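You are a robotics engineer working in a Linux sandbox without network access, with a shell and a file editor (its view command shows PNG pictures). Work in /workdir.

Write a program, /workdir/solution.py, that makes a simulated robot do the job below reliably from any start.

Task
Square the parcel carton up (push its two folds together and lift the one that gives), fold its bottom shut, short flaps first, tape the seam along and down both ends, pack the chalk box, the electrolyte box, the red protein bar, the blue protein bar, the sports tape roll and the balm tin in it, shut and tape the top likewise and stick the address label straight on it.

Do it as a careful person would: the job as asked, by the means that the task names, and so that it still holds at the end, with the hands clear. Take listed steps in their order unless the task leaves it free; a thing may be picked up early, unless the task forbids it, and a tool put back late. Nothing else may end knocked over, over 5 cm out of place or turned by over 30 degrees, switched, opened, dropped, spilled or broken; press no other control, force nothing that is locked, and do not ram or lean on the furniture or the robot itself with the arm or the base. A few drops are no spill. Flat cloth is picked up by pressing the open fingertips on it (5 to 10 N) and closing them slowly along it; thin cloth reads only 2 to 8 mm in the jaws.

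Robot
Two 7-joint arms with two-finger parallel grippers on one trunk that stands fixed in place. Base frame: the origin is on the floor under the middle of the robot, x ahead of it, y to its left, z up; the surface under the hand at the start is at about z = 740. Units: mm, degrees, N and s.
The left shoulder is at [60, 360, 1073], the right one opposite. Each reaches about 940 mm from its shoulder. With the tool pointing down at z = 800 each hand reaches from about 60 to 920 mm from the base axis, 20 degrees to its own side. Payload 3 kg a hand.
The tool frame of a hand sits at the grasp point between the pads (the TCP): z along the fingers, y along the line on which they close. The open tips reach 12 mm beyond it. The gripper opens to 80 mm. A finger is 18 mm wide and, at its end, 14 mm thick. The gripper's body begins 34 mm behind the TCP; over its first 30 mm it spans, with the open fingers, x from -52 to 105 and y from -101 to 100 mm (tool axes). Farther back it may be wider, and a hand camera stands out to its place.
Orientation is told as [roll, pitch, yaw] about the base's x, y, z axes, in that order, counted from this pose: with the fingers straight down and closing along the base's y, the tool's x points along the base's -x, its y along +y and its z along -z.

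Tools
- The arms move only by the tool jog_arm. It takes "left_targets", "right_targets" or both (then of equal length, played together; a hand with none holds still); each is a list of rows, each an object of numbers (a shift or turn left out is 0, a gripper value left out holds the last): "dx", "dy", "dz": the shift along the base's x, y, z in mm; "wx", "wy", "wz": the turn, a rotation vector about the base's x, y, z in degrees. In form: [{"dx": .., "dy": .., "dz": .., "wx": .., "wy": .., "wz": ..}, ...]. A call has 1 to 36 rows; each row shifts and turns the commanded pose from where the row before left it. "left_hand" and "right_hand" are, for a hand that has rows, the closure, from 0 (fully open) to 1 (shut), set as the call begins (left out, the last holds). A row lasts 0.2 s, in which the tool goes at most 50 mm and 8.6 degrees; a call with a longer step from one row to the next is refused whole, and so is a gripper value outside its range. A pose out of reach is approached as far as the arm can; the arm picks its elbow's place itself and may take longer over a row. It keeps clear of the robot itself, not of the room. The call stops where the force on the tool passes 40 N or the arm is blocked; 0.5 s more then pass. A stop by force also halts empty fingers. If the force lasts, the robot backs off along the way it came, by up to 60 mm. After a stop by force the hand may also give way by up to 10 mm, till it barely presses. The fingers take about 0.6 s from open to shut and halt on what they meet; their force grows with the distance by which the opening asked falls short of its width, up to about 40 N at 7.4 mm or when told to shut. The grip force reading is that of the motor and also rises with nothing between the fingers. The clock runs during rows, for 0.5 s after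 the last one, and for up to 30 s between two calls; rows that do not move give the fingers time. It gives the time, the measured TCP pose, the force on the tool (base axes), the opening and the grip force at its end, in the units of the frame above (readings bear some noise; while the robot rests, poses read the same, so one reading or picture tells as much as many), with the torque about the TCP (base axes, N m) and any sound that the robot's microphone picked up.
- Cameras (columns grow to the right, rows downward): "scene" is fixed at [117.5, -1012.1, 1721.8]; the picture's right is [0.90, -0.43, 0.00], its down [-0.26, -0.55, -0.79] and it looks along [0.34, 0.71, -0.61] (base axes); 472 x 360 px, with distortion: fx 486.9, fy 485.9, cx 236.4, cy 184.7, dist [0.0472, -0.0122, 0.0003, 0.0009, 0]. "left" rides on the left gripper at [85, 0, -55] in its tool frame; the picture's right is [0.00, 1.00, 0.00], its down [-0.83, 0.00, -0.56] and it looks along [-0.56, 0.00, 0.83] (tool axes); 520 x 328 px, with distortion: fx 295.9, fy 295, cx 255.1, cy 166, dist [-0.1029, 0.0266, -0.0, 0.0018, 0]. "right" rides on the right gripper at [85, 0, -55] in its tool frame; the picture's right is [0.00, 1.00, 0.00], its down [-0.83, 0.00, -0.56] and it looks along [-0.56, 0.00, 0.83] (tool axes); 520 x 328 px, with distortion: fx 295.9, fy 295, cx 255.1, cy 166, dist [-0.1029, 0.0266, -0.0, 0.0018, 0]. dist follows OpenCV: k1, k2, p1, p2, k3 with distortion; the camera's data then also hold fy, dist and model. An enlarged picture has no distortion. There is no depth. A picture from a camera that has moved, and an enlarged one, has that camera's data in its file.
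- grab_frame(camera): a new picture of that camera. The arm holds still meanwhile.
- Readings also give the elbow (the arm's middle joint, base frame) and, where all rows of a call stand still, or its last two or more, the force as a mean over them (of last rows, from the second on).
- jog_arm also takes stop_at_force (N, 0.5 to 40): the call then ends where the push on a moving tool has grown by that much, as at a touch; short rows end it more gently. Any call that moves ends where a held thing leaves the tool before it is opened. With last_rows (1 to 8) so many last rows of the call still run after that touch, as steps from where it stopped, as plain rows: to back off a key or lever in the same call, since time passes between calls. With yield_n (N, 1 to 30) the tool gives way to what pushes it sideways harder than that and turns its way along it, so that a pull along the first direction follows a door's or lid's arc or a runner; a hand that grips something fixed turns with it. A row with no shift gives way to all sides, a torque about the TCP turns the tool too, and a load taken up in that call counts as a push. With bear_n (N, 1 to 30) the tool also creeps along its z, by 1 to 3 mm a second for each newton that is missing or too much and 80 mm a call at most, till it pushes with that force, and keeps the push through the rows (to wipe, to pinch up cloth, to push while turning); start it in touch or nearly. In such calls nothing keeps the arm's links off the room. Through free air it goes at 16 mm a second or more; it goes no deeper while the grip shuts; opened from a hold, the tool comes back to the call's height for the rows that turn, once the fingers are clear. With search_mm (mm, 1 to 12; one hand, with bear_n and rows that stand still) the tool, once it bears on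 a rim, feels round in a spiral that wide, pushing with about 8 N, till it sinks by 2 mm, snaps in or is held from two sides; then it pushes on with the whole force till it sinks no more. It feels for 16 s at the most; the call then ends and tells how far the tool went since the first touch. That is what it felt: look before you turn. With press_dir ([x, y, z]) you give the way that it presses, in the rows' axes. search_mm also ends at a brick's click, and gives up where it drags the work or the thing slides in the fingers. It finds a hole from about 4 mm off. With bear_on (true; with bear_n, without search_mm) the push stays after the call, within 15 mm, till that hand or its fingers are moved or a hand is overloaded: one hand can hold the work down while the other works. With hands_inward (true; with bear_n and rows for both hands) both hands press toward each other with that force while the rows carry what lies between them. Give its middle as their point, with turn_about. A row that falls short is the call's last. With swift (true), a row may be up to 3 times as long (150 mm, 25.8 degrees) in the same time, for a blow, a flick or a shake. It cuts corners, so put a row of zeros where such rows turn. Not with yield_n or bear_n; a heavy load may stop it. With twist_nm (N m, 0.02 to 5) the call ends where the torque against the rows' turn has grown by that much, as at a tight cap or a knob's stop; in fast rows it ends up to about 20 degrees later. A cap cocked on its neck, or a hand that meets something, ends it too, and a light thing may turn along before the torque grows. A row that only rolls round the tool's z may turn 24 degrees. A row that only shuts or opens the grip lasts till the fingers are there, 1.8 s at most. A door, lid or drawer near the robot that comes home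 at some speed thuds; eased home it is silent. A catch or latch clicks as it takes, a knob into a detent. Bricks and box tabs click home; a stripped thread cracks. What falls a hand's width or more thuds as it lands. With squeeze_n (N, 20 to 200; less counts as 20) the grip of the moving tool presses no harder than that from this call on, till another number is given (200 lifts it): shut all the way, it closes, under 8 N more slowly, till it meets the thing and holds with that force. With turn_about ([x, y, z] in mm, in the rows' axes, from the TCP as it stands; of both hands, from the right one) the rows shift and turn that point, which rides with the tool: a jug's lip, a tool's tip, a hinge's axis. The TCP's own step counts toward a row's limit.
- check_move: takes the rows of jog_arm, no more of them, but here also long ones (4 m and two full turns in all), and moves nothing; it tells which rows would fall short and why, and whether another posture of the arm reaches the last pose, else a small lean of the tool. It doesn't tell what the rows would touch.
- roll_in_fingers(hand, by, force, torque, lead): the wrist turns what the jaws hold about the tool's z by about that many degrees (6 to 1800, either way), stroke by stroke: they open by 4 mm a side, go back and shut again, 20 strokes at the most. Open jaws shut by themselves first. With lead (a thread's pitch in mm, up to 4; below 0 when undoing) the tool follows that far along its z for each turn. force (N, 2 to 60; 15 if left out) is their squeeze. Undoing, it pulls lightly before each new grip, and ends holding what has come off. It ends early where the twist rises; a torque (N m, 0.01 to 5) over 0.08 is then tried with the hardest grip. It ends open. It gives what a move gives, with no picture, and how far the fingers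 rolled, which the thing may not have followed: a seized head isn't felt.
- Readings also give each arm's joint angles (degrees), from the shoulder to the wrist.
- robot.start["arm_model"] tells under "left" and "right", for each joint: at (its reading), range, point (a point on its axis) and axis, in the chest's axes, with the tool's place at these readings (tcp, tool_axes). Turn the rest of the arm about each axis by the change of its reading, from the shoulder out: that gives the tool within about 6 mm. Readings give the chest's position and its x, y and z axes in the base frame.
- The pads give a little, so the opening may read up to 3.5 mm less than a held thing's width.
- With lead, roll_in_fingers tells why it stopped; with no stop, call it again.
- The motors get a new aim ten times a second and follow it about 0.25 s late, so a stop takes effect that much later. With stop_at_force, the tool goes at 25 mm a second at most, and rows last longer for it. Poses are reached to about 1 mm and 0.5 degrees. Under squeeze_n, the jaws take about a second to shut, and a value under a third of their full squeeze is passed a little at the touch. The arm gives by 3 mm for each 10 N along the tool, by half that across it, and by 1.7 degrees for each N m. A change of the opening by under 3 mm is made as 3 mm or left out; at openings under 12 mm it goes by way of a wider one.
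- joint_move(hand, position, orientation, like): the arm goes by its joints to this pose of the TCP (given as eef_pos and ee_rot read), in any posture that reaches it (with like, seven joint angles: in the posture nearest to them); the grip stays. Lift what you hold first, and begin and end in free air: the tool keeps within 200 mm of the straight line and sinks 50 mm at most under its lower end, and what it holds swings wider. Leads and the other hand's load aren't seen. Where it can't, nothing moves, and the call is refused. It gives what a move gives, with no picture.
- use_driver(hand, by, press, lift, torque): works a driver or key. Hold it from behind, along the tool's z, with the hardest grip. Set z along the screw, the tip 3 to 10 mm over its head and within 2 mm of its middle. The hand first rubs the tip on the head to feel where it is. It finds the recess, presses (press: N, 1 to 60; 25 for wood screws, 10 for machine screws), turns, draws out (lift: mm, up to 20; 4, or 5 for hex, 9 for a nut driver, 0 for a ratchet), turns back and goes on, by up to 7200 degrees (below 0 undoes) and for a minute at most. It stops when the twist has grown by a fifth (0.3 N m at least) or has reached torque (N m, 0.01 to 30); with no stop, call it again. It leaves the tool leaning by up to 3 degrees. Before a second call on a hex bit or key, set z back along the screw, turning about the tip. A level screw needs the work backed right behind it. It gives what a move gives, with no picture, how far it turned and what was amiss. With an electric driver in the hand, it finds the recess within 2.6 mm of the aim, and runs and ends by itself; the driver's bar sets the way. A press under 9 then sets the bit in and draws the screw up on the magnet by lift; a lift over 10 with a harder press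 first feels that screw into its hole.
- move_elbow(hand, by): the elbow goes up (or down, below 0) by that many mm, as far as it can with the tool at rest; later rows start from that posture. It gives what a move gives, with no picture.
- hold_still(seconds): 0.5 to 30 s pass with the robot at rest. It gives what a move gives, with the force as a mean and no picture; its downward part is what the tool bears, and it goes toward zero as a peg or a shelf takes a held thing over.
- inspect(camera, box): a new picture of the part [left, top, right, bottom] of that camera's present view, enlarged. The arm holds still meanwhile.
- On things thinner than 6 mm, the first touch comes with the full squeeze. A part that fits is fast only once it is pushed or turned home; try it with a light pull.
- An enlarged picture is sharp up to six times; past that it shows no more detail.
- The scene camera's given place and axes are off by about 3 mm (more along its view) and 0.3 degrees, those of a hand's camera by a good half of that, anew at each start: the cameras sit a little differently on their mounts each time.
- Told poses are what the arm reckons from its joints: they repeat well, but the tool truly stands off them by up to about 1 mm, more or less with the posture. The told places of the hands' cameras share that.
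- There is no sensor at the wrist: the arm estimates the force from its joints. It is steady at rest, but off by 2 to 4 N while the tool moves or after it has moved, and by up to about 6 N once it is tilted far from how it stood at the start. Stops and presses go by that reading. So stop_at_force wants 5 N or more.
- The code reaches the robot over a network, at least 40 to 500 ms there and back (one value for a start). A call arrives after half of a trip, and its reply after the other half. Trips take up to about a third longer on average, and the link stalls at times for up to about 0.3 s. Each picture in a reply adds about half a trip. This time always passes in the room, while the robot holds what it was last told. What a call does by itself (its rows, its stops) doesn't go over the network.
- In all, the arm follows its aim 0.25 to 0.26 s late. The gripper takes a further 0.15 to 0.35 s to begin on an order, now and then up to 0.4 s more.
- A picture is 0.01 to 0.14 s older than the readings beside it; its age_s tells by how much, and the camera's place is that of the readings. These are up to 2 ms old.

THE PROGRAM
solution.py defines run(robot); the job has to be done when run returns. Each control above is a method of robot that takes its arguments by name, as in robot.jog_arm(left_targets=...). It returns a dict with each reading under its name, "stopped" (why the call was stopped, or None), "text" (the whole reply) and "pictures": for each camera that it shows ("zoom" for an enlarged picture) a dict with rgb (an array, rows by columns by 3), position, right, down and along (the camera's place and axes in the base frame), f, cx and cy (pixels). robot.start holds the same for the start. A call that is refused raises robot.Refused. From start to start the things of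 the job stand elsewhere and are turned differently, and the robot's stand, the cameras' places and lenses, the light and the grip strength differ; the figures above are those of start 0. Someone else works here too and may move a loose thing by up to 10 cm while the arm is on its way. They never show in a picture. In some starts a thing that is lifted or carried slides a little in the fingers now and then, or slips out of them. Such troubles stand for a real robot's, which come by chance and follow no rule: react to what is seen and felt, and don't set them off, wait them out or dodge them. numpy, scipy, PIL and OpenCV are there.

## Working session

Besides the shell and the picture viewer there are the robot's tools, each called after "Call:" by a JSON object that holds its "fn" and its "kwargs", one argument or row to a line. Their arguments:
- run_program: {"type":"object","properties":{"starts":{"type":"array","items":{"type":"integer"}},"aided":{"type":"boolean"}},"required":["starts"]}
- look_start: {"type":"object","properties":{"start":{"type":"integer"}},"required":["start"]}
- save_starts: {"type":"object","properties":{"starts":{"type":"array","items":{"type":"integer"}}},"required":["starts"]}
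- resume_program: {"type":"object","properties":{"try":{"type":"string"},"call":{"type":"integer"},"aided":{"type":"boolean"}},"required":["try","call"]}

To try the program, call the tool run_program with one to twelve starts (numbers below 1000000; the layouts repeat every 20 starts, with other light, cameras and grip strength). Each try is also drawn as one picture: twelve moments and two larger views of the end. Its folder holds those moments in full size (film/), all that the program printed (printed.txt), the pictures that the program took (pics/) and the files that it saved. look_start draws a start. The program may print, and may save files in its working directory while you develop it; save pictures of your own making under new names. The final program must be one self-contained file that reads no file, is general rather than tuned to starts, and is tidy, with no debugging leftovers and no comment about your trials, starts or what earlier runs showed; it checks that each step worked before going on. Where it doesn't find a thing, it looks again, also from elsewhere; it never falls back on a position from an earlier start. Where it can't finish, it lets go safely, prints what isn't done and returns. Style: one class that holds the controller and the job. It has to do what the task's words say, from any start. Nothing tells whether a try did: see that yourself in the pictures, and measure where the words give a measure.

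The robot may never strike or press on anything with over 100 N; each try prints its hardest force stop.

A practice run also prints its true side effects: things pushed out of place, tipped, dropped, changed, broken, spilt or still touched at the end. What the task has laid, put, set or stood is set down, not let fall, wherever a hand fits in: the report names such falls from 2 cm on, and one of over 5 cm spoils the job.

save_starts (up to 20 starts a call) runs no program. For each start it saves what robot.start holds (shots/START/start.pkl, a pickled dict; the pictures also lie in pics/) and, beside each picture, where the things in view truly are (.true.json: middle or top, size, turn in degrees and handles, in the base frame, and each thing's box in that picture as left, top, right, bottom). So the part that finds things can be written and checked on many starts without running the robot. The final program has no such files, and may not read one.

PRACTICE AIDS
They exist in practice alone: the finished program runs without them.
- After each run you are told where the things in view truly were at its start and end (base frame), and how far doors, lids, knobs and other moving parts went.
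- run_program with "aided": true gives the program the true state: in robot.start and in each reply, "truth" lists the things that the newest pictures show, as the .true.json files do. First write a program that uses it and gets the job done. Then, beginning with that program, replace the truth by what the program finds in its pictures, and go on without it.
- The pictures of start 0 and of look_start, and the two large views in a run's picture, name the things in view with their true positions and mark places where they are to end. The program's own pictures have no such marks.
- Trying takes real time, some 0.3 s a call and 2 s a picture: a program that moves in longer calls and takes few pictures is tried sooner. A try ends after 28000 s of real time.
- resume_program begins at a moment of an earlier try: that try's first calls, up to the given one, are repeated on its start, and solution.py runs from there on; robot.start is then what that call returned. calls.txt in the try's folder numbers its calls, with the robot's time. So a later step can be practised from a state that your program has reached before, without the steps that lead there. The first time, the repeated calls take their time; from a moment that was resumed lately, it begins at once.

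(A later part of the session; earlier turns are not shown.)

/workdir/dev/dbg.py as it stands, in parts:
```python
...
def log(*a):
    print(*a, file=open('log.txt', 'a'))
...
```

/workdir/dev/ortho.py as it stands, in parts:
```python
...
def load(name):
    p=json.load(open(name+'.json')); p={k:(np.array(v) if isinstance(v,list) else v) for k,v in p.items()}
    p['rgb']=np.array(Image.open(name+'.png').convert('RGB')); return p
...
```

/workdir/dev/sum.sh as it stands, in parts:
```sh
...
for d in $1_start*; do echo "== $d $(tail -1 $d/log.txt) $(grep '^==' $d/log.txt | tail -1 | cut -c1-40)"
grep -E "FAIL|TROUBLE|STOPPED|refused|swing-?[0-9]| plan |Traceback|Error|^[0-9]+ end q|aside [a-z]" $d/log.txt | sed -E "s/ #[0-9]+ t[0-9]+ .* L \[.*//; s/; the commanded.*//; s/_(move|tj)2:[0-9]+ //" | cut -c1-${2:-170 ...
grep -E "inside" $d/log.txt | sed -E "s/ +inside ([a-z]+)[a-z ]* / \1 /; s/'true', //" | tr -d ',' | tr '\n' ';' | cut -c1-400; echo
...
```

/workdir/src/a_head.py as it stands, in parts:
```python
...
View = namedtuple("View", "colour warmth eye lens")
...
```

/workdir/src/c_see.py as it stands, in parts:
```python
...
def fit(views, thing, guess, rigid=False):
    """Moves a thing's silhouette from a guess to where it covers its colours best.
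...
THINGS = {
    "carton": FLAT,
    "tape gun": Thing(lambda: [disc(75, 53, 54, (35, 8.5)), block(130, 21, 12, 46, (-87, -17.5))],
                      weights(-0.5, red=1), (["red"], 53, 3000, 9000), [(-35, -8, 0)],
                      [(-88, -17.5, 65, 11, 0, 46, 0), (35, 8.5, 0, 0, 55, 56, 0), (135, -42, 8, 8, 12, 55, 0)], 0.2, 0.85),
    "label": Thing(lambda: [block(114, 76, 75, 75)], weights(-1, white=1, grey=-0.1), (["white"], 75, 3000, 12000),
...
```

```bash
cd /workdir; grep -n -E "left the tool|not in the fingers" runs/08*/log.txt | sed -E 's/_(move|tj)2:[0-9]+ //' | cut -c1-200; echo; grep -h inhand runs/08[4-7]*/log.txt | awk '{print $3,$4,$5,$6,$7}' | tr '\n' ';' | cut -c1-1500; echo; ls runs/087_start108; tail -12 runs/087_start108/printed.txt | cut -c1-200
```

```text
runs/082_start40/log.txt:117:TROUBLE pack:1301 pick:1343 lift:721 Trouble('the red protein bar is not in the fingers')
runs/082_start42/log.txt:89:   STOPPED #318 joint_move stopped (left hand): the held thing left the tool; the commanded pose is now the measured one
runs/082_start42/log.txt:90:TROUBLE pack:1302 put_in:1372 swing:681 Trouble('stopped (left hand): the held thing left the tool; the commanded pose is now the measured one')
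runs/082_start42/log.txt:120:   STOPPED #408 jog_arm stopped in row 5 (left hand): the held thing left the tool; the commanded pose is now the measured one
runs/082_start42/log.txt:121:TROUBLE pack:1301 pick:1343 lift:723 Trouble('stopped in row 5 (left hand): the held thing left the tool; the commanded pose is now the measured one')
runs/082_start48/log.txt:109:   STOPPED #385 jog_arm stopped in row 7 (left hand): the held thing left the tool; the commanded pose is now the measured one
runs/082_start48/log.txt:110:TROUBLE pack:1301 pick:1343 lift:724 Trouble('stopped in row 7 (left hand): the held thing left the tool; the commanded pose is now the measured one')
runs/084_start42/log.txt:109:   STOPPED #381 jog_arm stopped in row 6 (right hand): the held thing left the tool; the commanded pose is now the measured one
runs/084_start42/log.txt:110:TROUBLE seal:1169 put_gun_away:1184 put_back:766 Trouble('stopped in row 6 (right hand): the held thing left the tool; the commanded pose is now the measured one')
runs/084_start42/log.txt:114:   STOPPED #383 jog_arm stopped in row 1 (right hand): the held thing left the tool; the commanded pose is now the measured one
runs/084_start57/log.txt:73:   STOPPED #276 jog_arm stopped in row 5 (right hand): the held thing left the tool; the commanded pose is now the measured one
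runs/084_start57/log.txt:74:TROUBLE seal:1168 tape:1279 Trouble('stopped in row 5 (right hand): the held thing left the tool; the commanded pose is now the measured one')
runs/085_start42/log.txt:50:   STOPPED #182 jog_arm stopped in row 4 (right hand): the held thing left the tool; the commanded pose is now the measured one
runs/085_start42/log.txt:51:TROUBLE seal:1168 tape:1262 roll:1253 Trouble('stopped in row 4 (right hand): the held thing left the tool; the commanded pose is now the measured one')
runs/087_start101/log.txt:86:   STOPPED #316 jog_arm stopped in row 6 (left hand): the held thing left the tool; the commanded pose is now the measured one
runs/087_start101/log.txt:87:TROUBLE pack:1369 pick:1406 lift:756 Trouble('stopped in row 6 (left hand): the held thing left the tool; the commanded pose is now the measured one')
runs/087_start101/log.txt:101:   STOPPED #361 jog_arm stopped in row 3 (left hand): the held thing left the tool; the commanded pose is now the measured one
runs/087_start101/log.txt:102:TROUBLE pack:1369 pick:1406 lift:756 Trouble('stopped in row 3 (left hand): the held thing left the tool; the commanded pose is now the measured one')
runs/087_start108/log.txt:94:   STOPPED #342 joint_move stopped (left hand): the held thing left the tool; the commanded pose is now the measured one
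runs/087_start108/log.txt:95:TROUBLE pack:1371 put_in:1449 swing:713 Trouble('stopped (left hand): the held thing left the tool; the commanded pose is now the measured one')
runs/087_start108/log.txt:103:   STOPPED #366 joint_move stopped (left hand): the held thing left the tool; the commanded pose is now the measured one
runs/087_start108/log.txt:104:TROUBLE pack:1371 put_in:1449 swing:713 Trouble('stopped (left hand): the held thing left the tool; the commanded pose is now the measured one')
runs/087_start108/log.txt:117:TROUBLE pack:1369 pick:1406 Trouble('the red protein bar is not in the fingers')
runs/087_start108/log.txt:129:TROUBLE pack:1369 pick:1406 Trouble('the red protein bar is not in the fingers')
runs/087_start111/log.txt:60:   STOPPED #200 joint_move stopped (right hand): the held thing left the tool; the commanded pose is now the measured one
runs/087_start111/log.txt:61:TROUBLE seal:1199 put_gun_away:1213 park:736 swing:713 Trouble('stopped (right hand): the held thing left the tool; the commanded pose is now the measured one')

0.98 [ 2.5 -0.1 -0.5];0.98 [ 3.7 -0.2 -0.5];0.98 [ 2.5 -0.1 -0.2];0.98 [ 2.4 0.4 -0.2];0.98 [ 2.6 0.7 -0.2];0.98 [ 1.9 0.8 -0.1];0.98 [ 3. 0.7 -0.5];0.98 [ 1.9 1.1 -0.1];0.98 [0.9 0.9 0.4] #205;0.98 [0.7 0.6 0.5] #286;0.98 [-0.8 0.6 0.2] #367;0.98 [0.4 0.6 0.4] #445;0.98 [ 0.1 -0. 0.3];0.78 [ 6.5 -2.1 -10.3];0.98 [0.9 0.2 0.3] #174;0.98 [1.2 0.2 0.2] #258;0.99 [0.7 0.5 0.5] #340;0.99 [0. 0.1 0.6] #422;0.98 [-0. -0.2 0.3] #183;0.98 [0.2 0.3 0.3] #253;0.98 [0.3 0.3 0.4] #334;0.98 [0.6 0.5 0.5] #415;0.98 [2. 1.2 0.1] #181;0.98 [ 0.2 0.4 -0.3];0.98 [-0.7 -0.2 0. ];0.98 [-0.4 0.6 0.2] #183;0.98 [-0.4 0.3 -0.3] #194;0.98 [ 0.2 -0.4 -0.5];0.98 [ 2.2 0.3 -0.5];0.98 [ 1.3 0.4 -0.3];0.98 [ 1.8 0.2 -0.3];0.98 [ 1.7 0.2 -0.4];0.98 [1.5 0.1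 0.2] #207;0.98 [ 2.3 0.6 -0.3];0.98 [0.6 0.4 0.3] #207;0.98 [0.2 0.2 0.4] #194;0.98 [ 0.7 -0.1 0.6];0.98 [ 3.9 0.8 -0.7];0.98 [ 2.4 1. -0.1];0.98 [ 0.5 -0. 0.2];0.98 [1.3 0.2 0.2] #528;0.98 [ 2.8 -0. -0.9];0.98 [ 2.1 0.2 -0.6];0.98 [-0.1 0.6 0.8] #207;0.98 [0.6 0.4 0.4] #601;0.98 [ 1.4 0.5 -0.2];0.98 [1. 0.7 0.1] #559;0.98 [1. 0.8 0.5] #200;0.98 [-0. 0.4 0.4] #592;0.96 [ 3. 0.6 -0.8];0.98 [ 0.3 0.6 -0.2];0.98 [ 7.4 0.8 -0.9];0.98 [-0.2 0.4 0.5] #226;0.98 [0.6 0.5 0.6] #572;0.98 [0.3 0.5 0.3] #194;0.98 [ 0.5 -0.1 0.1];

calls.txt
film
film.png
log.txt
pics
printed.txt
s015.pkl
s015_carton.png
s016.pkl
s016_carton.png
s020.pkl
s020_carton.png
s022.pkl
s022_carton.png
s026.pkl
s026_carton.png
s027.pkl
s027_carton.png
s030.pkl
s030_carton.png
s032.pkl
s032_carton.png
s033.pkl
s033_carton.png
s036.pkl
s036_carton.png
s037.pkl
s037_carton.png
s043.pkl
s043_carton.png
s044.pkl
s044_tape.png
s045.pkl
s045_tape.png
s059.pkl
s059_carton.png
s062.pkl
s062_carton.png
s066.pkl
s066_carton.png
s067.pkl
s067_carton.png
s071.pkl
s071_carton.png
s073.pkl
s073_chalk.png
s074.pkl
s074_chalk.png
s075.pkl
s075_chalk.png
s076.pkl
s076_chalk.png
s077.pkl
s077_chalk.png
s078.pkl
s078_chalk.png
s080.pkl
s080_carton.png
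s082_inside.png
s084.pkl
s084_electrolyte.png
s085.pkl
s085_electrolyte.png
s087.pkl
s087_carton.png
s089_inside.png
s091.pkl
s091_red.png
s092.pkl
s092_red.png
s095_inside.png
s096.pkl
s096_red.png
s097.pkl
s097_red.png
s100_inside.png
s101.pkl
s101_red.png
s102.pkl
s102_red.png
s103.pkl
s103_red.png
s104.pkl
s104_red.png
s105.pkl
s105_red.png
s106.pkl
s106_red.png
s107.pkl
s107_red.png
s110_inside.png
s111.pkl
s111_red.png
s112.pkl
s112_red.png
s113.pkl
s113_red.png
s114.pkl
s114_red.png
s115.pkl
s115_red.png
s116.pkl
s116_red.png
solution.py
state0.pkl
state1.pkl
state2.pkl
state3.pkl
state4.pkl
state5.pkl
state6.pkl
state7.pkl
state8.pkl
state9.pkl
t012_site.json
t012_site.png
t017_squeezed.json
t017_squeezed.png
t018_open.json
t018_open.png
t019_back.json
t019_back.png
t023_right.json
t023_right.png
t024_turned.json
t024_turned.png
t025_stands.json
t025_stands.png
t028_pinched.json
t028_pinched.png
t029_square.json
t029_square.png
t034_short.json
t034_short.png
t035_shortoff.json
t035_shortoff.png
t038_hold.json
t038_hold.png
t039_f1.json
t039_f1.png
t040_f2.json
t040_f2.png
t041_shut.json
t041_shut.png
t047_inhand.json
t047_inhand.png
t060_tape.json
t060_tape.png
t063_clamped.json
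t063_clamped.png
t064_tipped.json
t064_tipped.png
t065_lies.json
t065_lies.png
t068_left.json
t068_left.png
t069_turned.json
t069_turned.png
t070_stands.json
t070_stands.png
t081_in.json
t081_in.png
t088_in.json
t088_in.png
t094_trouble.json
t094_trouble.png
t099_trouble.json
t099_trouble.png
t109_trouble.json
t109_trouble.png
t118_trouble.json
t118_trouble.png
Trouble in trying to pack the red protein bar: stopped (left hand): the held thing left the tool; the commanded pose is now the measured one
Trouble in trying to pack the red protein bar: stopped (left hand): the held thing left the tool; the commanded pose is now the measured one
Trouble in trying to pack the red protein bar: the red protein bar is not in the fingers
Trouble in trying to pack the red protein bar: the red protein bar is not in the fingers
```

```bash
cd /workdir; sed -n '/== pack the chalk/,$p' runs/087_start108/log.txt | cut -c1-170 | head -80
```

```text
== pack the chalk box step 7 #266 t582
73   see chalk box q0.00 None  FAIL
74   see chalk box q0.92 [560, 460, 4] err -1.0 0.3 -0.6 
75   see chalk box q0.00 [565, 278, 0] err 3.6 -181.9 -5.0 FAIL
76   see chalk box q0.00 None  FAIL
77   see chalk box q0.92 [560, 460, 5] err -0.6 0.3 -0.2 
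78   see chalk box q0.00 [539, 298, 22] err -22.3 -162.5 17.5 FAIL
79 room 32 #287 t620  L [-1,-1,0] o76.3 m37 R [-1,0,-2] o49.1 m48
80   see OPEN105 q0.99 [585, -21, 117, 1, 3, 3, 5] err 2.6 2.7 -0.3 
81 in False -0.1 #298 t649 [661, 16, 792] -63.0 90  L [1,1,0] o49.3 m55 R [-1,0,-2] o49.1 m48
82   inside chalk box 0.0652 ('true', 0, 46, 21, 0, 0)
== pack the electrolyte box step 8 #304 t660
84   see electrolyte box q0.98 [718, 309, -5] err -4.4 -0.1 0.0 
85   see electrolyte box q0.93 [721, 309, -5] err -1.3 -0.3 0.2 
86 room 33 #311 t673  L [1,0,0] o72.4 m54 R [0,0,-2] o49.1 m48
87   see OPEN105 q0.98 [586, -21, 117, 1, 3, 3, 5] err 2.4 2.7 0.2 
88 in False -0.4 #324 t704 [663, 17, 792] -63.0 90  L [0,0,0] o44.9 m56 R [0,0,-1] o49.1 m48
89   inside electrolyte box 0.0216 ('true', 0, -38, 17, 0, 0)
== pack the red protein bar step 9 #330 t719
91   see red protein bar q0.98 [544, 338, 23] err -4.8 -3.4 0.0 
92   see red protein bar q0.88 [547, 338, 22] err -2.2 -2.8 -0.6 
93 room 25 #337 t732  L [2,0,0] o57.9 m28 R [0,0,-1] o49.1 m48
   STOPPED #342 joint_move stopped (left hand): the held thing left the tool; the commanded pose is now the measured one
TROUBLE pack:1371 put_in:1449 swing:713 _tj2:1622 Trouble('stopped (left hand): the held thing left the tool; the commanded pose is now the measured one')
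94 trouble #343 t745 [663, 17, 792] -63.0 90  L [1,-1,-1] o0.0 m27 R [0,1,-2] o49.1 m48 thud
     left [547, 338, 907] [26, 3, -23, 147, -11, 20, 35]
     right [471, -321, 1232] [12, -30, -10, 126, 8, 78, -68]
95   inside red protein bar 0.0000 ('true', 336, 131, 9, -4, 0)
96   see red protein bar q0.98 [545, 335, 22] err -4.8 -3.6 0.1 
97   see red protein bar q0.89 [548, 336, 22] err -2.3 -2.6 -0.1 
98 room 25 #360 t778  L [3,0,-2] o58.1 m31 R [0,0,-2] o49.1 m48
   STOPPED #366 joint_move stopped (left hand): the held thing left the tool; the commanded pose is now the measured one
TROUBLE pack:1371 put_in:1449 swing:713 _tj2:1622 Trouble('stopped (left hand): the held thing left the tool; the commanded pose is now the measured one')
99 trouble #367 t793 [663, 17, 792] -63.0 90  L [2,0,-1] o12.1 m49 R [1,0,-2] o49.1 m48 thud
     left [629, 306, 988] [-12, 7, 18, 125, -7, 42, -19]
     right [470, -322, 1232] [12, -30, -10, 126, 8, 78, -68]
100   inside red protein bar 0.0000 ('true', 283, 172, 16, 13, 90)
101   see red protein bar q0.85 [617, 310, -47] err 6.0 -0.3 2.8 
102   see red protein bar q0.00 [614, 307, -45] err 2.5 -3.5 4.7 FAIL
103   see red protein bar q0.73 [612, 310, -46] err 1.3 -0.1 3.7 
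104   see red protein bar q0.64 [618, 301, 124] err 7.1 -9.2 -5.6 FAIL
105   see red protein bar q0.00 [614, 304, -42] err 3.3 -5.7 7.5 FAIL
106   see red protein bar q0.73 [612, 310, -46] err 1.1 0.2 4.3 
107   see red protein bar q0.64 [619, 302, 126] err 8.3 -8.3 -3.9 FAIL
108 room 25 #401 t855  L [2,1,-1] o58.1 m43 R [0,0,-2] o49.1 m48
TROUBLE pack:1369 pick:1406 Trouble('the red protein bar is not in the fingers')
109 trouble #404 t863 [663, 17, 792] -63.0 90  L [1,2,-1] o18.9 m42 R [0,0,-2] o49.1 m48
     left [613, 310, 757] [-6, 34, 11, 129, 15, 8, -58]
     right [470, -320, 1232] [12, -30, -10, 126, 8, 78, -68]
110   inside red protein bar 0.0000 ('true', 283, 173, 16, 17, 90)
111   see red protein bar q0.00 [616, 306, -39] err 3.9 -5.3 7.5 FAIL
112   see red protein bar q0.72 [613, 311, -43] err 0.8 0.2 3.5 
113   see red protein bar q0.64 [620, 303, 129] err 7.7 -8.0 -5.4 FAIL
114   see red protein bar q0.00 [617, 306, -38] err 4.6 -5.0 7.7 FAIL
115   see red protein bar q0.71 [613, 311, -42] err 1.1 0.3 3.5 
116   see red protein bar q0.64 [620, 303, -51] err 8.1 -8.4 -5.5 FAIL
117 room 25 #437 t924  L [2,1,0] o58.1 m43 R [-1,0,-2] o49.1 m47
TROUBLE pack:1369 pick:1406 Trouble('the red protein bar is not in the fingers')
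118 trouble #440 t932 [663, 17, 792] -63.0 90  L [0,0,-1] o18.9 m41 R [-1,0,-2] o49.1 m47
     left [614, 311, 758] [-5, 34, 10, 129, 14, 8, -53]
     right [471, -321, 1232] [12, -30, -10, 127, 8, 78, -68]
end t932 cpu 32
```

```bash
cd /workdir; cat dev/mont.py; python3 - <<'E'
from PIL import Image
d='runs/087_start108/'
ims=[Image.open(d+n) for n in('s074_chalk.png','s075_chalk.png','s078_chalk.png','s103_red.png')]
W=sum(i.width for i in ims); m=Image.new('RGB',(W,ims[0].height)); x=0
for i in ims: m.paste(i,(x,0)); x+=i.width
m.resize((int(W*.75),int(m.height*.75))).save('/tmp/m.png')
E
```

```text
import sys
from PIL import Image, ImageDraw
# mont.py out cols scale [-r] files...
out,cols,scale=sys.argv[1],int(sys.argv[2]),float(sys.argv[3]); fs=sys.argv[4:]
rot=False
if fs[0]=='-r': rot=True; fs=fs[1:]
ims=[Image.open(f).convert('RGB') for f in fs]
if rot: ims=[i.rotate(180) for i in ims]
ims=[i.resize((int(i.width*scale),int(i.height*scale)),Image.LANCZOS) for i in ims]
w=max(i.width for i in ims); h=max(i.height for i in ims)
M=Image.new('RGB',(w*cols,h*((len(ims)+cols-1)//cols)))
for k,(i,f) in enumerate(zip(ims,fs)):
    M.paste(i,((k%cols)*w,(k//cols)*h)); ImageDraw.Draw(M).text(((k%cols)*w+3,(k//cols)*h+2),f.split('/')[-1][:-4],fill=(255,255,0))
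M.save(out)
```

View /tmp/m.png

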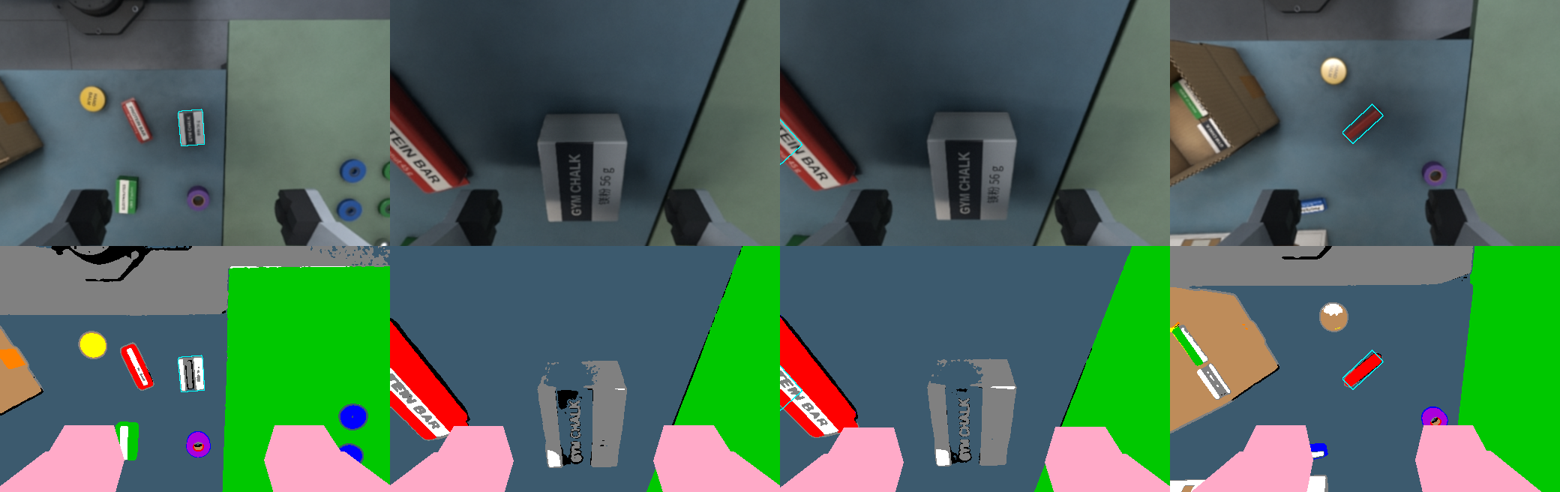

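```bash
cd /workdir; sed -n '58,112p' runs/087_start111/log.txt | sed -E 's/_(move|tj)2:[0-9]+ //; s/; the commanded.*//' | cut -c1-150
```

```text
57 cut #192 t420  L [0,-5,18] o66.1 m55 R [1,3,-11] o23.8 m30 rip, snap
58 away #194 t426  L [0,-5,17] o66.1 m55 R [0,1,-10] o22.1 m35
   STOPPED #200 joint_move stopped (right hand): the held thing left the tool
TROUBLE seal:1199 put_gun_away:1213 park:736 swing:713 Trouble('stopped (right hand): the held thing left the tool
59 trouble #201 t440 [428, -78, 876] -62.0 90  L [-4,2,0] o66.5 m54 R [-1,1,-2] o0.0 m20 thud
     left [489, 186, 1116] [-6, -10, 26, 120, 4, 81, -83]
     right [487, -462, 974] [-124, 62, 101, 154, -83, 48, -144]
60   see HALF189 q0.97 [506, -35, 118, 89, 90] err 1.0 2.1 1.1 
61   see SHUT189 q0.99 [506, -34, 117] err 0.4 2.7 -0.7 
62   see tape gun q0.00 None  FAIL
63   see tape gun q0.43 [440, -501, -14]  FAIL
64   see tape gun q0.00 None  FAIL
65   see tape gun q0.93 [537, -493, -3]  
66   see tape gun q0.00 [439, -503, -16] err -92.3 5.6 -15.5 FAIL
67   see tape gun q0.00 [440, -504, -13]  FAIL
68   see tape gun q0.00 None  FAIL
69   see tape gun q0.92 [537, -494, -3]  
TROUBLE seal:1197 take_gun:1242 approach:862 Trouble("stopped in row 2 (right hand): the force on the tool changed by as much as was asked
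70 trouble #254 t532 [429, -78, 876] -62.0 90  L [0,-2,2] o66.0 m29 R [1,-1,1] o50.4 m28
     left [467, 39, 943] [45, 1, -3, 145, 43, 12, -60]
     right [491, -506, 819] [-111, 65, 71, 146, -112, 40, -131]
71   see HALF189 q0.97 [507, -36, 118, 89, 90] err 1.0 2.2 1.0 
72   see SHUT189 q0.99 [507, -36, 117] err 0.9 2.3 -0.8 
73   see tape gun q0.00 [440, -504, -16] err -92.4 6.2 -16.0 FAIL
74   see tape gun q0.00 [441, -504, -14]  FAIL
75   see tape gun q0.00 None  FAIL
76   see tape gun q0.93 [537, -494, -3]  
77   see tape gun q0.00 None  FAIL
78   see tape gun q0.00 [439, -504, -16] err -92.5 5.8 -15.8 FAIL
79   see tape gun q0.00 [441, -504, -14]  FAIL
80   see tape gun q0.00 None  FAIL
81   see tape gun q0.91 [538, -495, -4]  
TROUBLE seal:1197 take_gun:1242 approach:862 Trouble("stopped in row 2 (right hand): the force on the tool changed by as much as was asked
82 trouble #318 t639 [429, -78, 876] -62.0 90  L [-1,0,2] o66.0 m29 R [2,2,-1] o50.5 m28
     left [468, 40, 943] [44, 2, -3, 145, 43, 13, -60]
     right [492, -509, 819] [-111, 65, 71, 146, -112, 40, -131]
83   see HALF189 q0.97 [507, -37, 118, 89, 89] err 1.1 2.1 0.8 
84   see SHUT189 q0.99 [507, -36, 117] err 0.3 2.8 -0.7 
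85   see tape gun q0.00 [440, -504, -16] err -92.1 5.9 -15.8 FAIL
86   see tape gun q0.00 [440, -504, -14]  FAIL
87   see tape gun q0.00 None  FAIL
88   see tape gun q0.92 [538, -494, -4]  
89   see tape gun q0.00 None  FAIL
90   see tape gun q0.00 [440, -504, -16] err -92.8 5.9 -15.6 FAIL
91   see tape gun q0.00 [442, -504, -14]  FAIL
92   see tape gun q0.00 None  FAIL
93   see tape gun q0.93 [538, -494, -3]  
94   see tape gun q0.00 None  FAIL
95 lifted #386 t756  L [-2,0,14] o66.0 m29 R [3,-1,-8] o22.1 g36 m23
96 inhand 0.98 [ 7.4  0.8 -0.9] #390 t763 [430, -79, 876] -63.0 90  L [-2,0,14] o66.0 m29 R [3,1,-12] o22.1 m41
97 wall #392 t768  L [-2,1,15] o66.0 m29 R [5,-5,-9] o22.9 m25 rip
98 up #393 t771  L [-4,2,15] o66.0 m29 R [5,-3,-6] o24.4 m29 rip, rip
99 over #394 t774  L [-3,2,14] o66.0 m29 R [3,2,-9] o22.1 m33
100 felt 7.5 #398 t779  L [-3,2,14] o66.0 m29 R [5,0,0] o22.1 m32
101 top #399 t781  L [-3,2,15] o66.0 m29 R [4,0,2] o22.1 m31 rip, rip
```

```bash
cd /workdir/runs; python3 ../dev/mont.py /tmp/m.png 3 0.9 087_start111/s065_tape.png 087_start111/s066_tape.png 087_start111/t059_trouble.png
```

```text
(no output)
```

View /tmp/m.png

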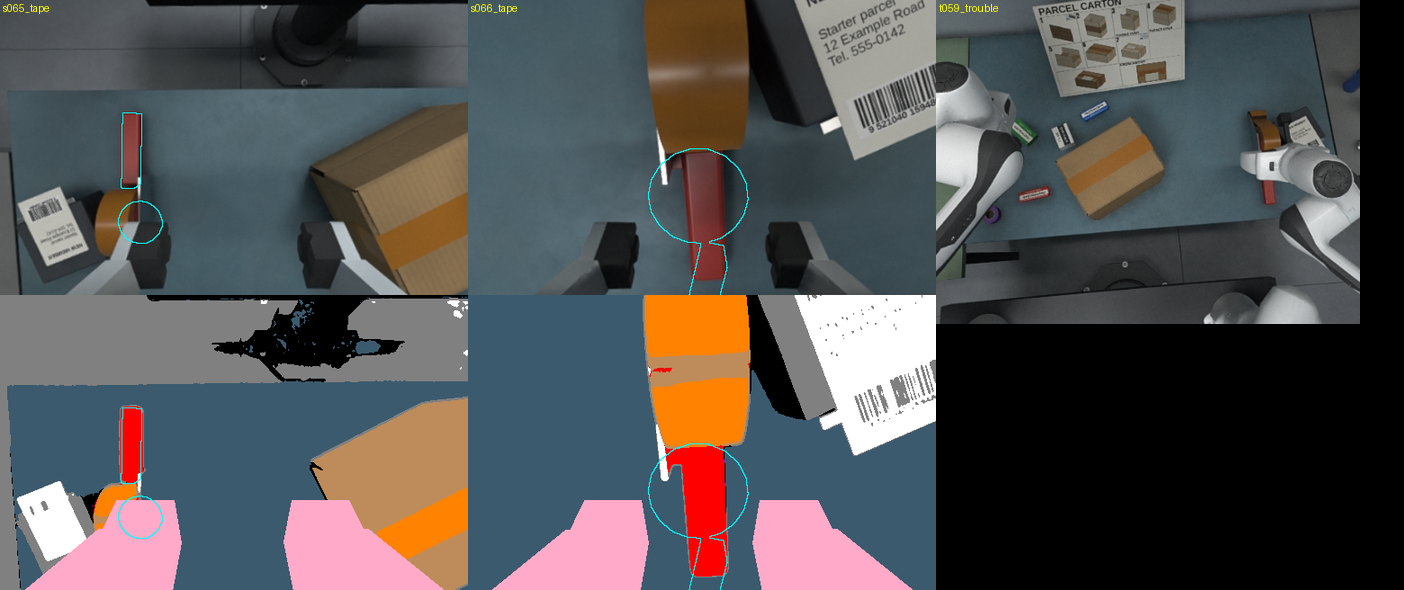

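```bash
cd /workdir
cat dev/pv.py | head -30; cat > /tmp/q.py <<'E'
import glob,pickle,re,sys
for f in sorted(glob.glob('/workdir/src/[a-c]_*.py')): exec(compile(open(f).read(),f,'exec'))
for d in sorted(glob.glob('/workdir/runs/08[67]_start*')):
    out=[]
    for l in open(d+'/log.txt'):
        m=re.match(r'(\d+) +see (chalk box|electrolyte box|red protein bar|blue protein bar|sports tape roll|balm tin|tape gun) .*FAIL',l)
        if not m: continue
        try: S=pickle.load(open(f'{d}/s{int(m[1]):03d}.pkl','rb'))
        except FileNotFoundError: continue
        if S['before'] is None: continue
        v=[View(*x) for x in S['views']]; q,p=fit(v,THINGS[S['name']],S['before'],True)
        t=[t for n,t in S['truth'].items() if n.endswith(S['name'])]
        out.append('%s:%s q%.2f e%s z%d'%(m[1],S['name'][:5],q,int(np.linalg.norm(p[:2]-t[0]['centre'][:2])) if t else '-',v[0].eye[2]-740))
    print(d[-12:],*out,sep=' | ')
E
python3 /tmp/q.py | cut -c1-600
```

```text
import sys,time,glob; sys.path.insert(0,'/workdir/dev')
for f in sorted(glob.glob('/workdir/src/[a-c]_*.py')): exec(open(f).read())
import lays
from lays import truth, rundir
from ortho import load
PAL=dict(table=(60,90,110),grey=(128,128,128),card=(190,140,90),red=(255,0,0),green=(0,200,0),blue=(0,0,255),purple=(170,0,220),yellow=(255,255,0),orange=(255,130,0),white=(255,255,255),black=(0,0,0),hidden=(255,170,200))
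def paint(view,*fits):
    im=np.array([PAL[c] for c in COLOURS],np.uint8)[view.colour]
    for parts,pose in fits:
        w,c=silhouette(view,parts,pose); m=(c>127).astype(np.uint8); e=m-cv2.erode(m,np.ones((3,3))); im[w][e>0]=(0,255,255)
    return im[...,::-1].copy()
def handpose(p):
    R=np.column_stack([p['right'],p['down'],p['along']])@np.array([[0,1,0],[-0.8290,0,-0.5592],[-0.5592,0,0.8290]]); return p['position']-R@CAMERA,R
def see(p,cal,o=80): return sort_colours(p,cal,handpose(p),o)
def survey(i):
    P={n:load(rundir(i)+'/'+n) for n in ('items','tools','flat')+(('back',) if i>=10 else ())}
    cl,cr=calibrate([P['items']]),calibrate([p for n,p in P.items() if n!='items'])
    return {n:see(p,cl if n=='items' else cr) for n,p in P.items()}
def grid(ims,cols,out='/tmp/m.png',scale=1):
    ims=list(ims)+[ims[0]*0]*(-len(ims)%cols)
    M=np.vstack([np.hstack(ims[k:k+cols]) for k in range(0,len(ims),cols)])
    cv2.imwrite(out,cv2.resize(M,None,fx=scale,fy=scale,interpolation=cv2.INTER_AREA))
086_start100 | 81:chalk q0.73 e2 z130
086_start101
086_start103
086_start106
086_start109 | 112:sport q0.62 e2 z189
086_start112
086_start113
086_start117
087_start101
087_start104 | 81:chalk q0.69 e3 z133 | 83:chalk q0.72 e2 z133
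087_start106
087_start107 | 113:blue  q0.00 e191 z98
087_start108 | 73:chalk q0.69 e0 z218 | 75:chalk q0.59 e0 z131 | 76:chalk q0.71 e1 z216 | 78:chalk q0.57 e1 z132 | 102:red p q0.65 e4 z180 | 104:red p q0.64 e11 z95 | 105:red p q0.65 e6 z181 | 107:red p q0.64 e11 z95 | 111:red p q0.65 e6 z181 | 113:red p q0.64 e12 z95 | 114:red p q0.65 e6 z179 | 116:red p q0.64 e12 z95
087_start111 | 62:tape  q0.00 e225 z245 | 63:tape  q0.53 e- z495 | 64:tape  q0.00 e- z477 | 66:tape  q0.43 e75 z245 | 67:tape  q0.47 e- z493 | 68:tape  q0.57 e- z477 | 73:tape  q0.43 e75 z245 | 74:tape  q0.46 e- z493 | 75:tape  q0.57 e- z477 | 77:tape  q0.54 e53 z163 | 78:tape  q0.44 e73 z244 | 79:tape  q0.46 e- z493 | 80:tape  q0.57 e- z477 | 85:tape  q0.43 e74 z244 | 86:tape  q0.47 e- z493 | 87:tape  q0.57 e- z477 | 89:tape  q0.54 e53 z163 | 90:tape  q0.43 e73 z244 | 91:tape  q0.46 e- z493 | 92:tape  q0.57 e- z476 | 94:tape  q0.54 e53 z164
087_start113
087_start116 | 80:chalk q0.72 e3 z306
```

```bash
cd /workdir/runs; sed -n '50,70p' 085_start42/log.txt | sed -E 's/_(move|tj)2:[0-9]+ //; s/; the commanded.*//' | cut -c1-130; ls 085_start42/*_tape.png; python3 - <<'E'
import pickle,glob
for f in sorted(glob.glob('/workdir/runs/085_start42/s05*.pkl'))[-3:]+['/workdir/runs/087_start111/s066.pkl','/workdir/runs/087_start111/s044.pkl']:
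    try:
        S=pickle.load(open(f,'rb')); print(f[-24:],[t for n,t in S['truth'].items() if 'gun' in n])
    except Exception as e: print(e)
E
```

```text
   STOPPED #182 jog_arm stopped in row 4 (right hand): the held thing left the tool
TROUBLE seal:1168 tape:1262 roll:1253 Trouble('stopped in row 4 (right hand): the held thing left the tool
50 trouble #183 t390  L [-2,0,6] o65.3 m38 R [-1,-4,-1] T[0.38,-0.54,0.43] o0.0 m33 thud
     left [539, 62, 947] [12, 8, 21, 136, 33, 17, -61]
     right [692, -236, 1068] [-72, 66, 84, 119, -125, 12, 71]
end t390 cpu 13
085_start42/s046_tape.png
085_start42/s047_tape.png
ns/087_start111/s066.pkl [{'name': 'red tape gun', 'centre': [531.0, -509.0, 786.0], 'size': [307.0, 125.0, 58.0], 'yaw': 0.0, 'tilt': 90, 'foot_top_z': [706.0, 865.0], 'handles': [[440.0, -509.0, 758.0]]}]
ns/087_start111/s044.pkl [{'name': 'red tape gun', 'centre': [513.0, -440.0, 769.0], 'size': [307.0, 125.0, 58.0], 'yaw': 0.0, 'tilt': 0, 'foot_top_z': [740.0, 798.0], 'handles': [[420.0, -458.0, 769.0]]}]
```

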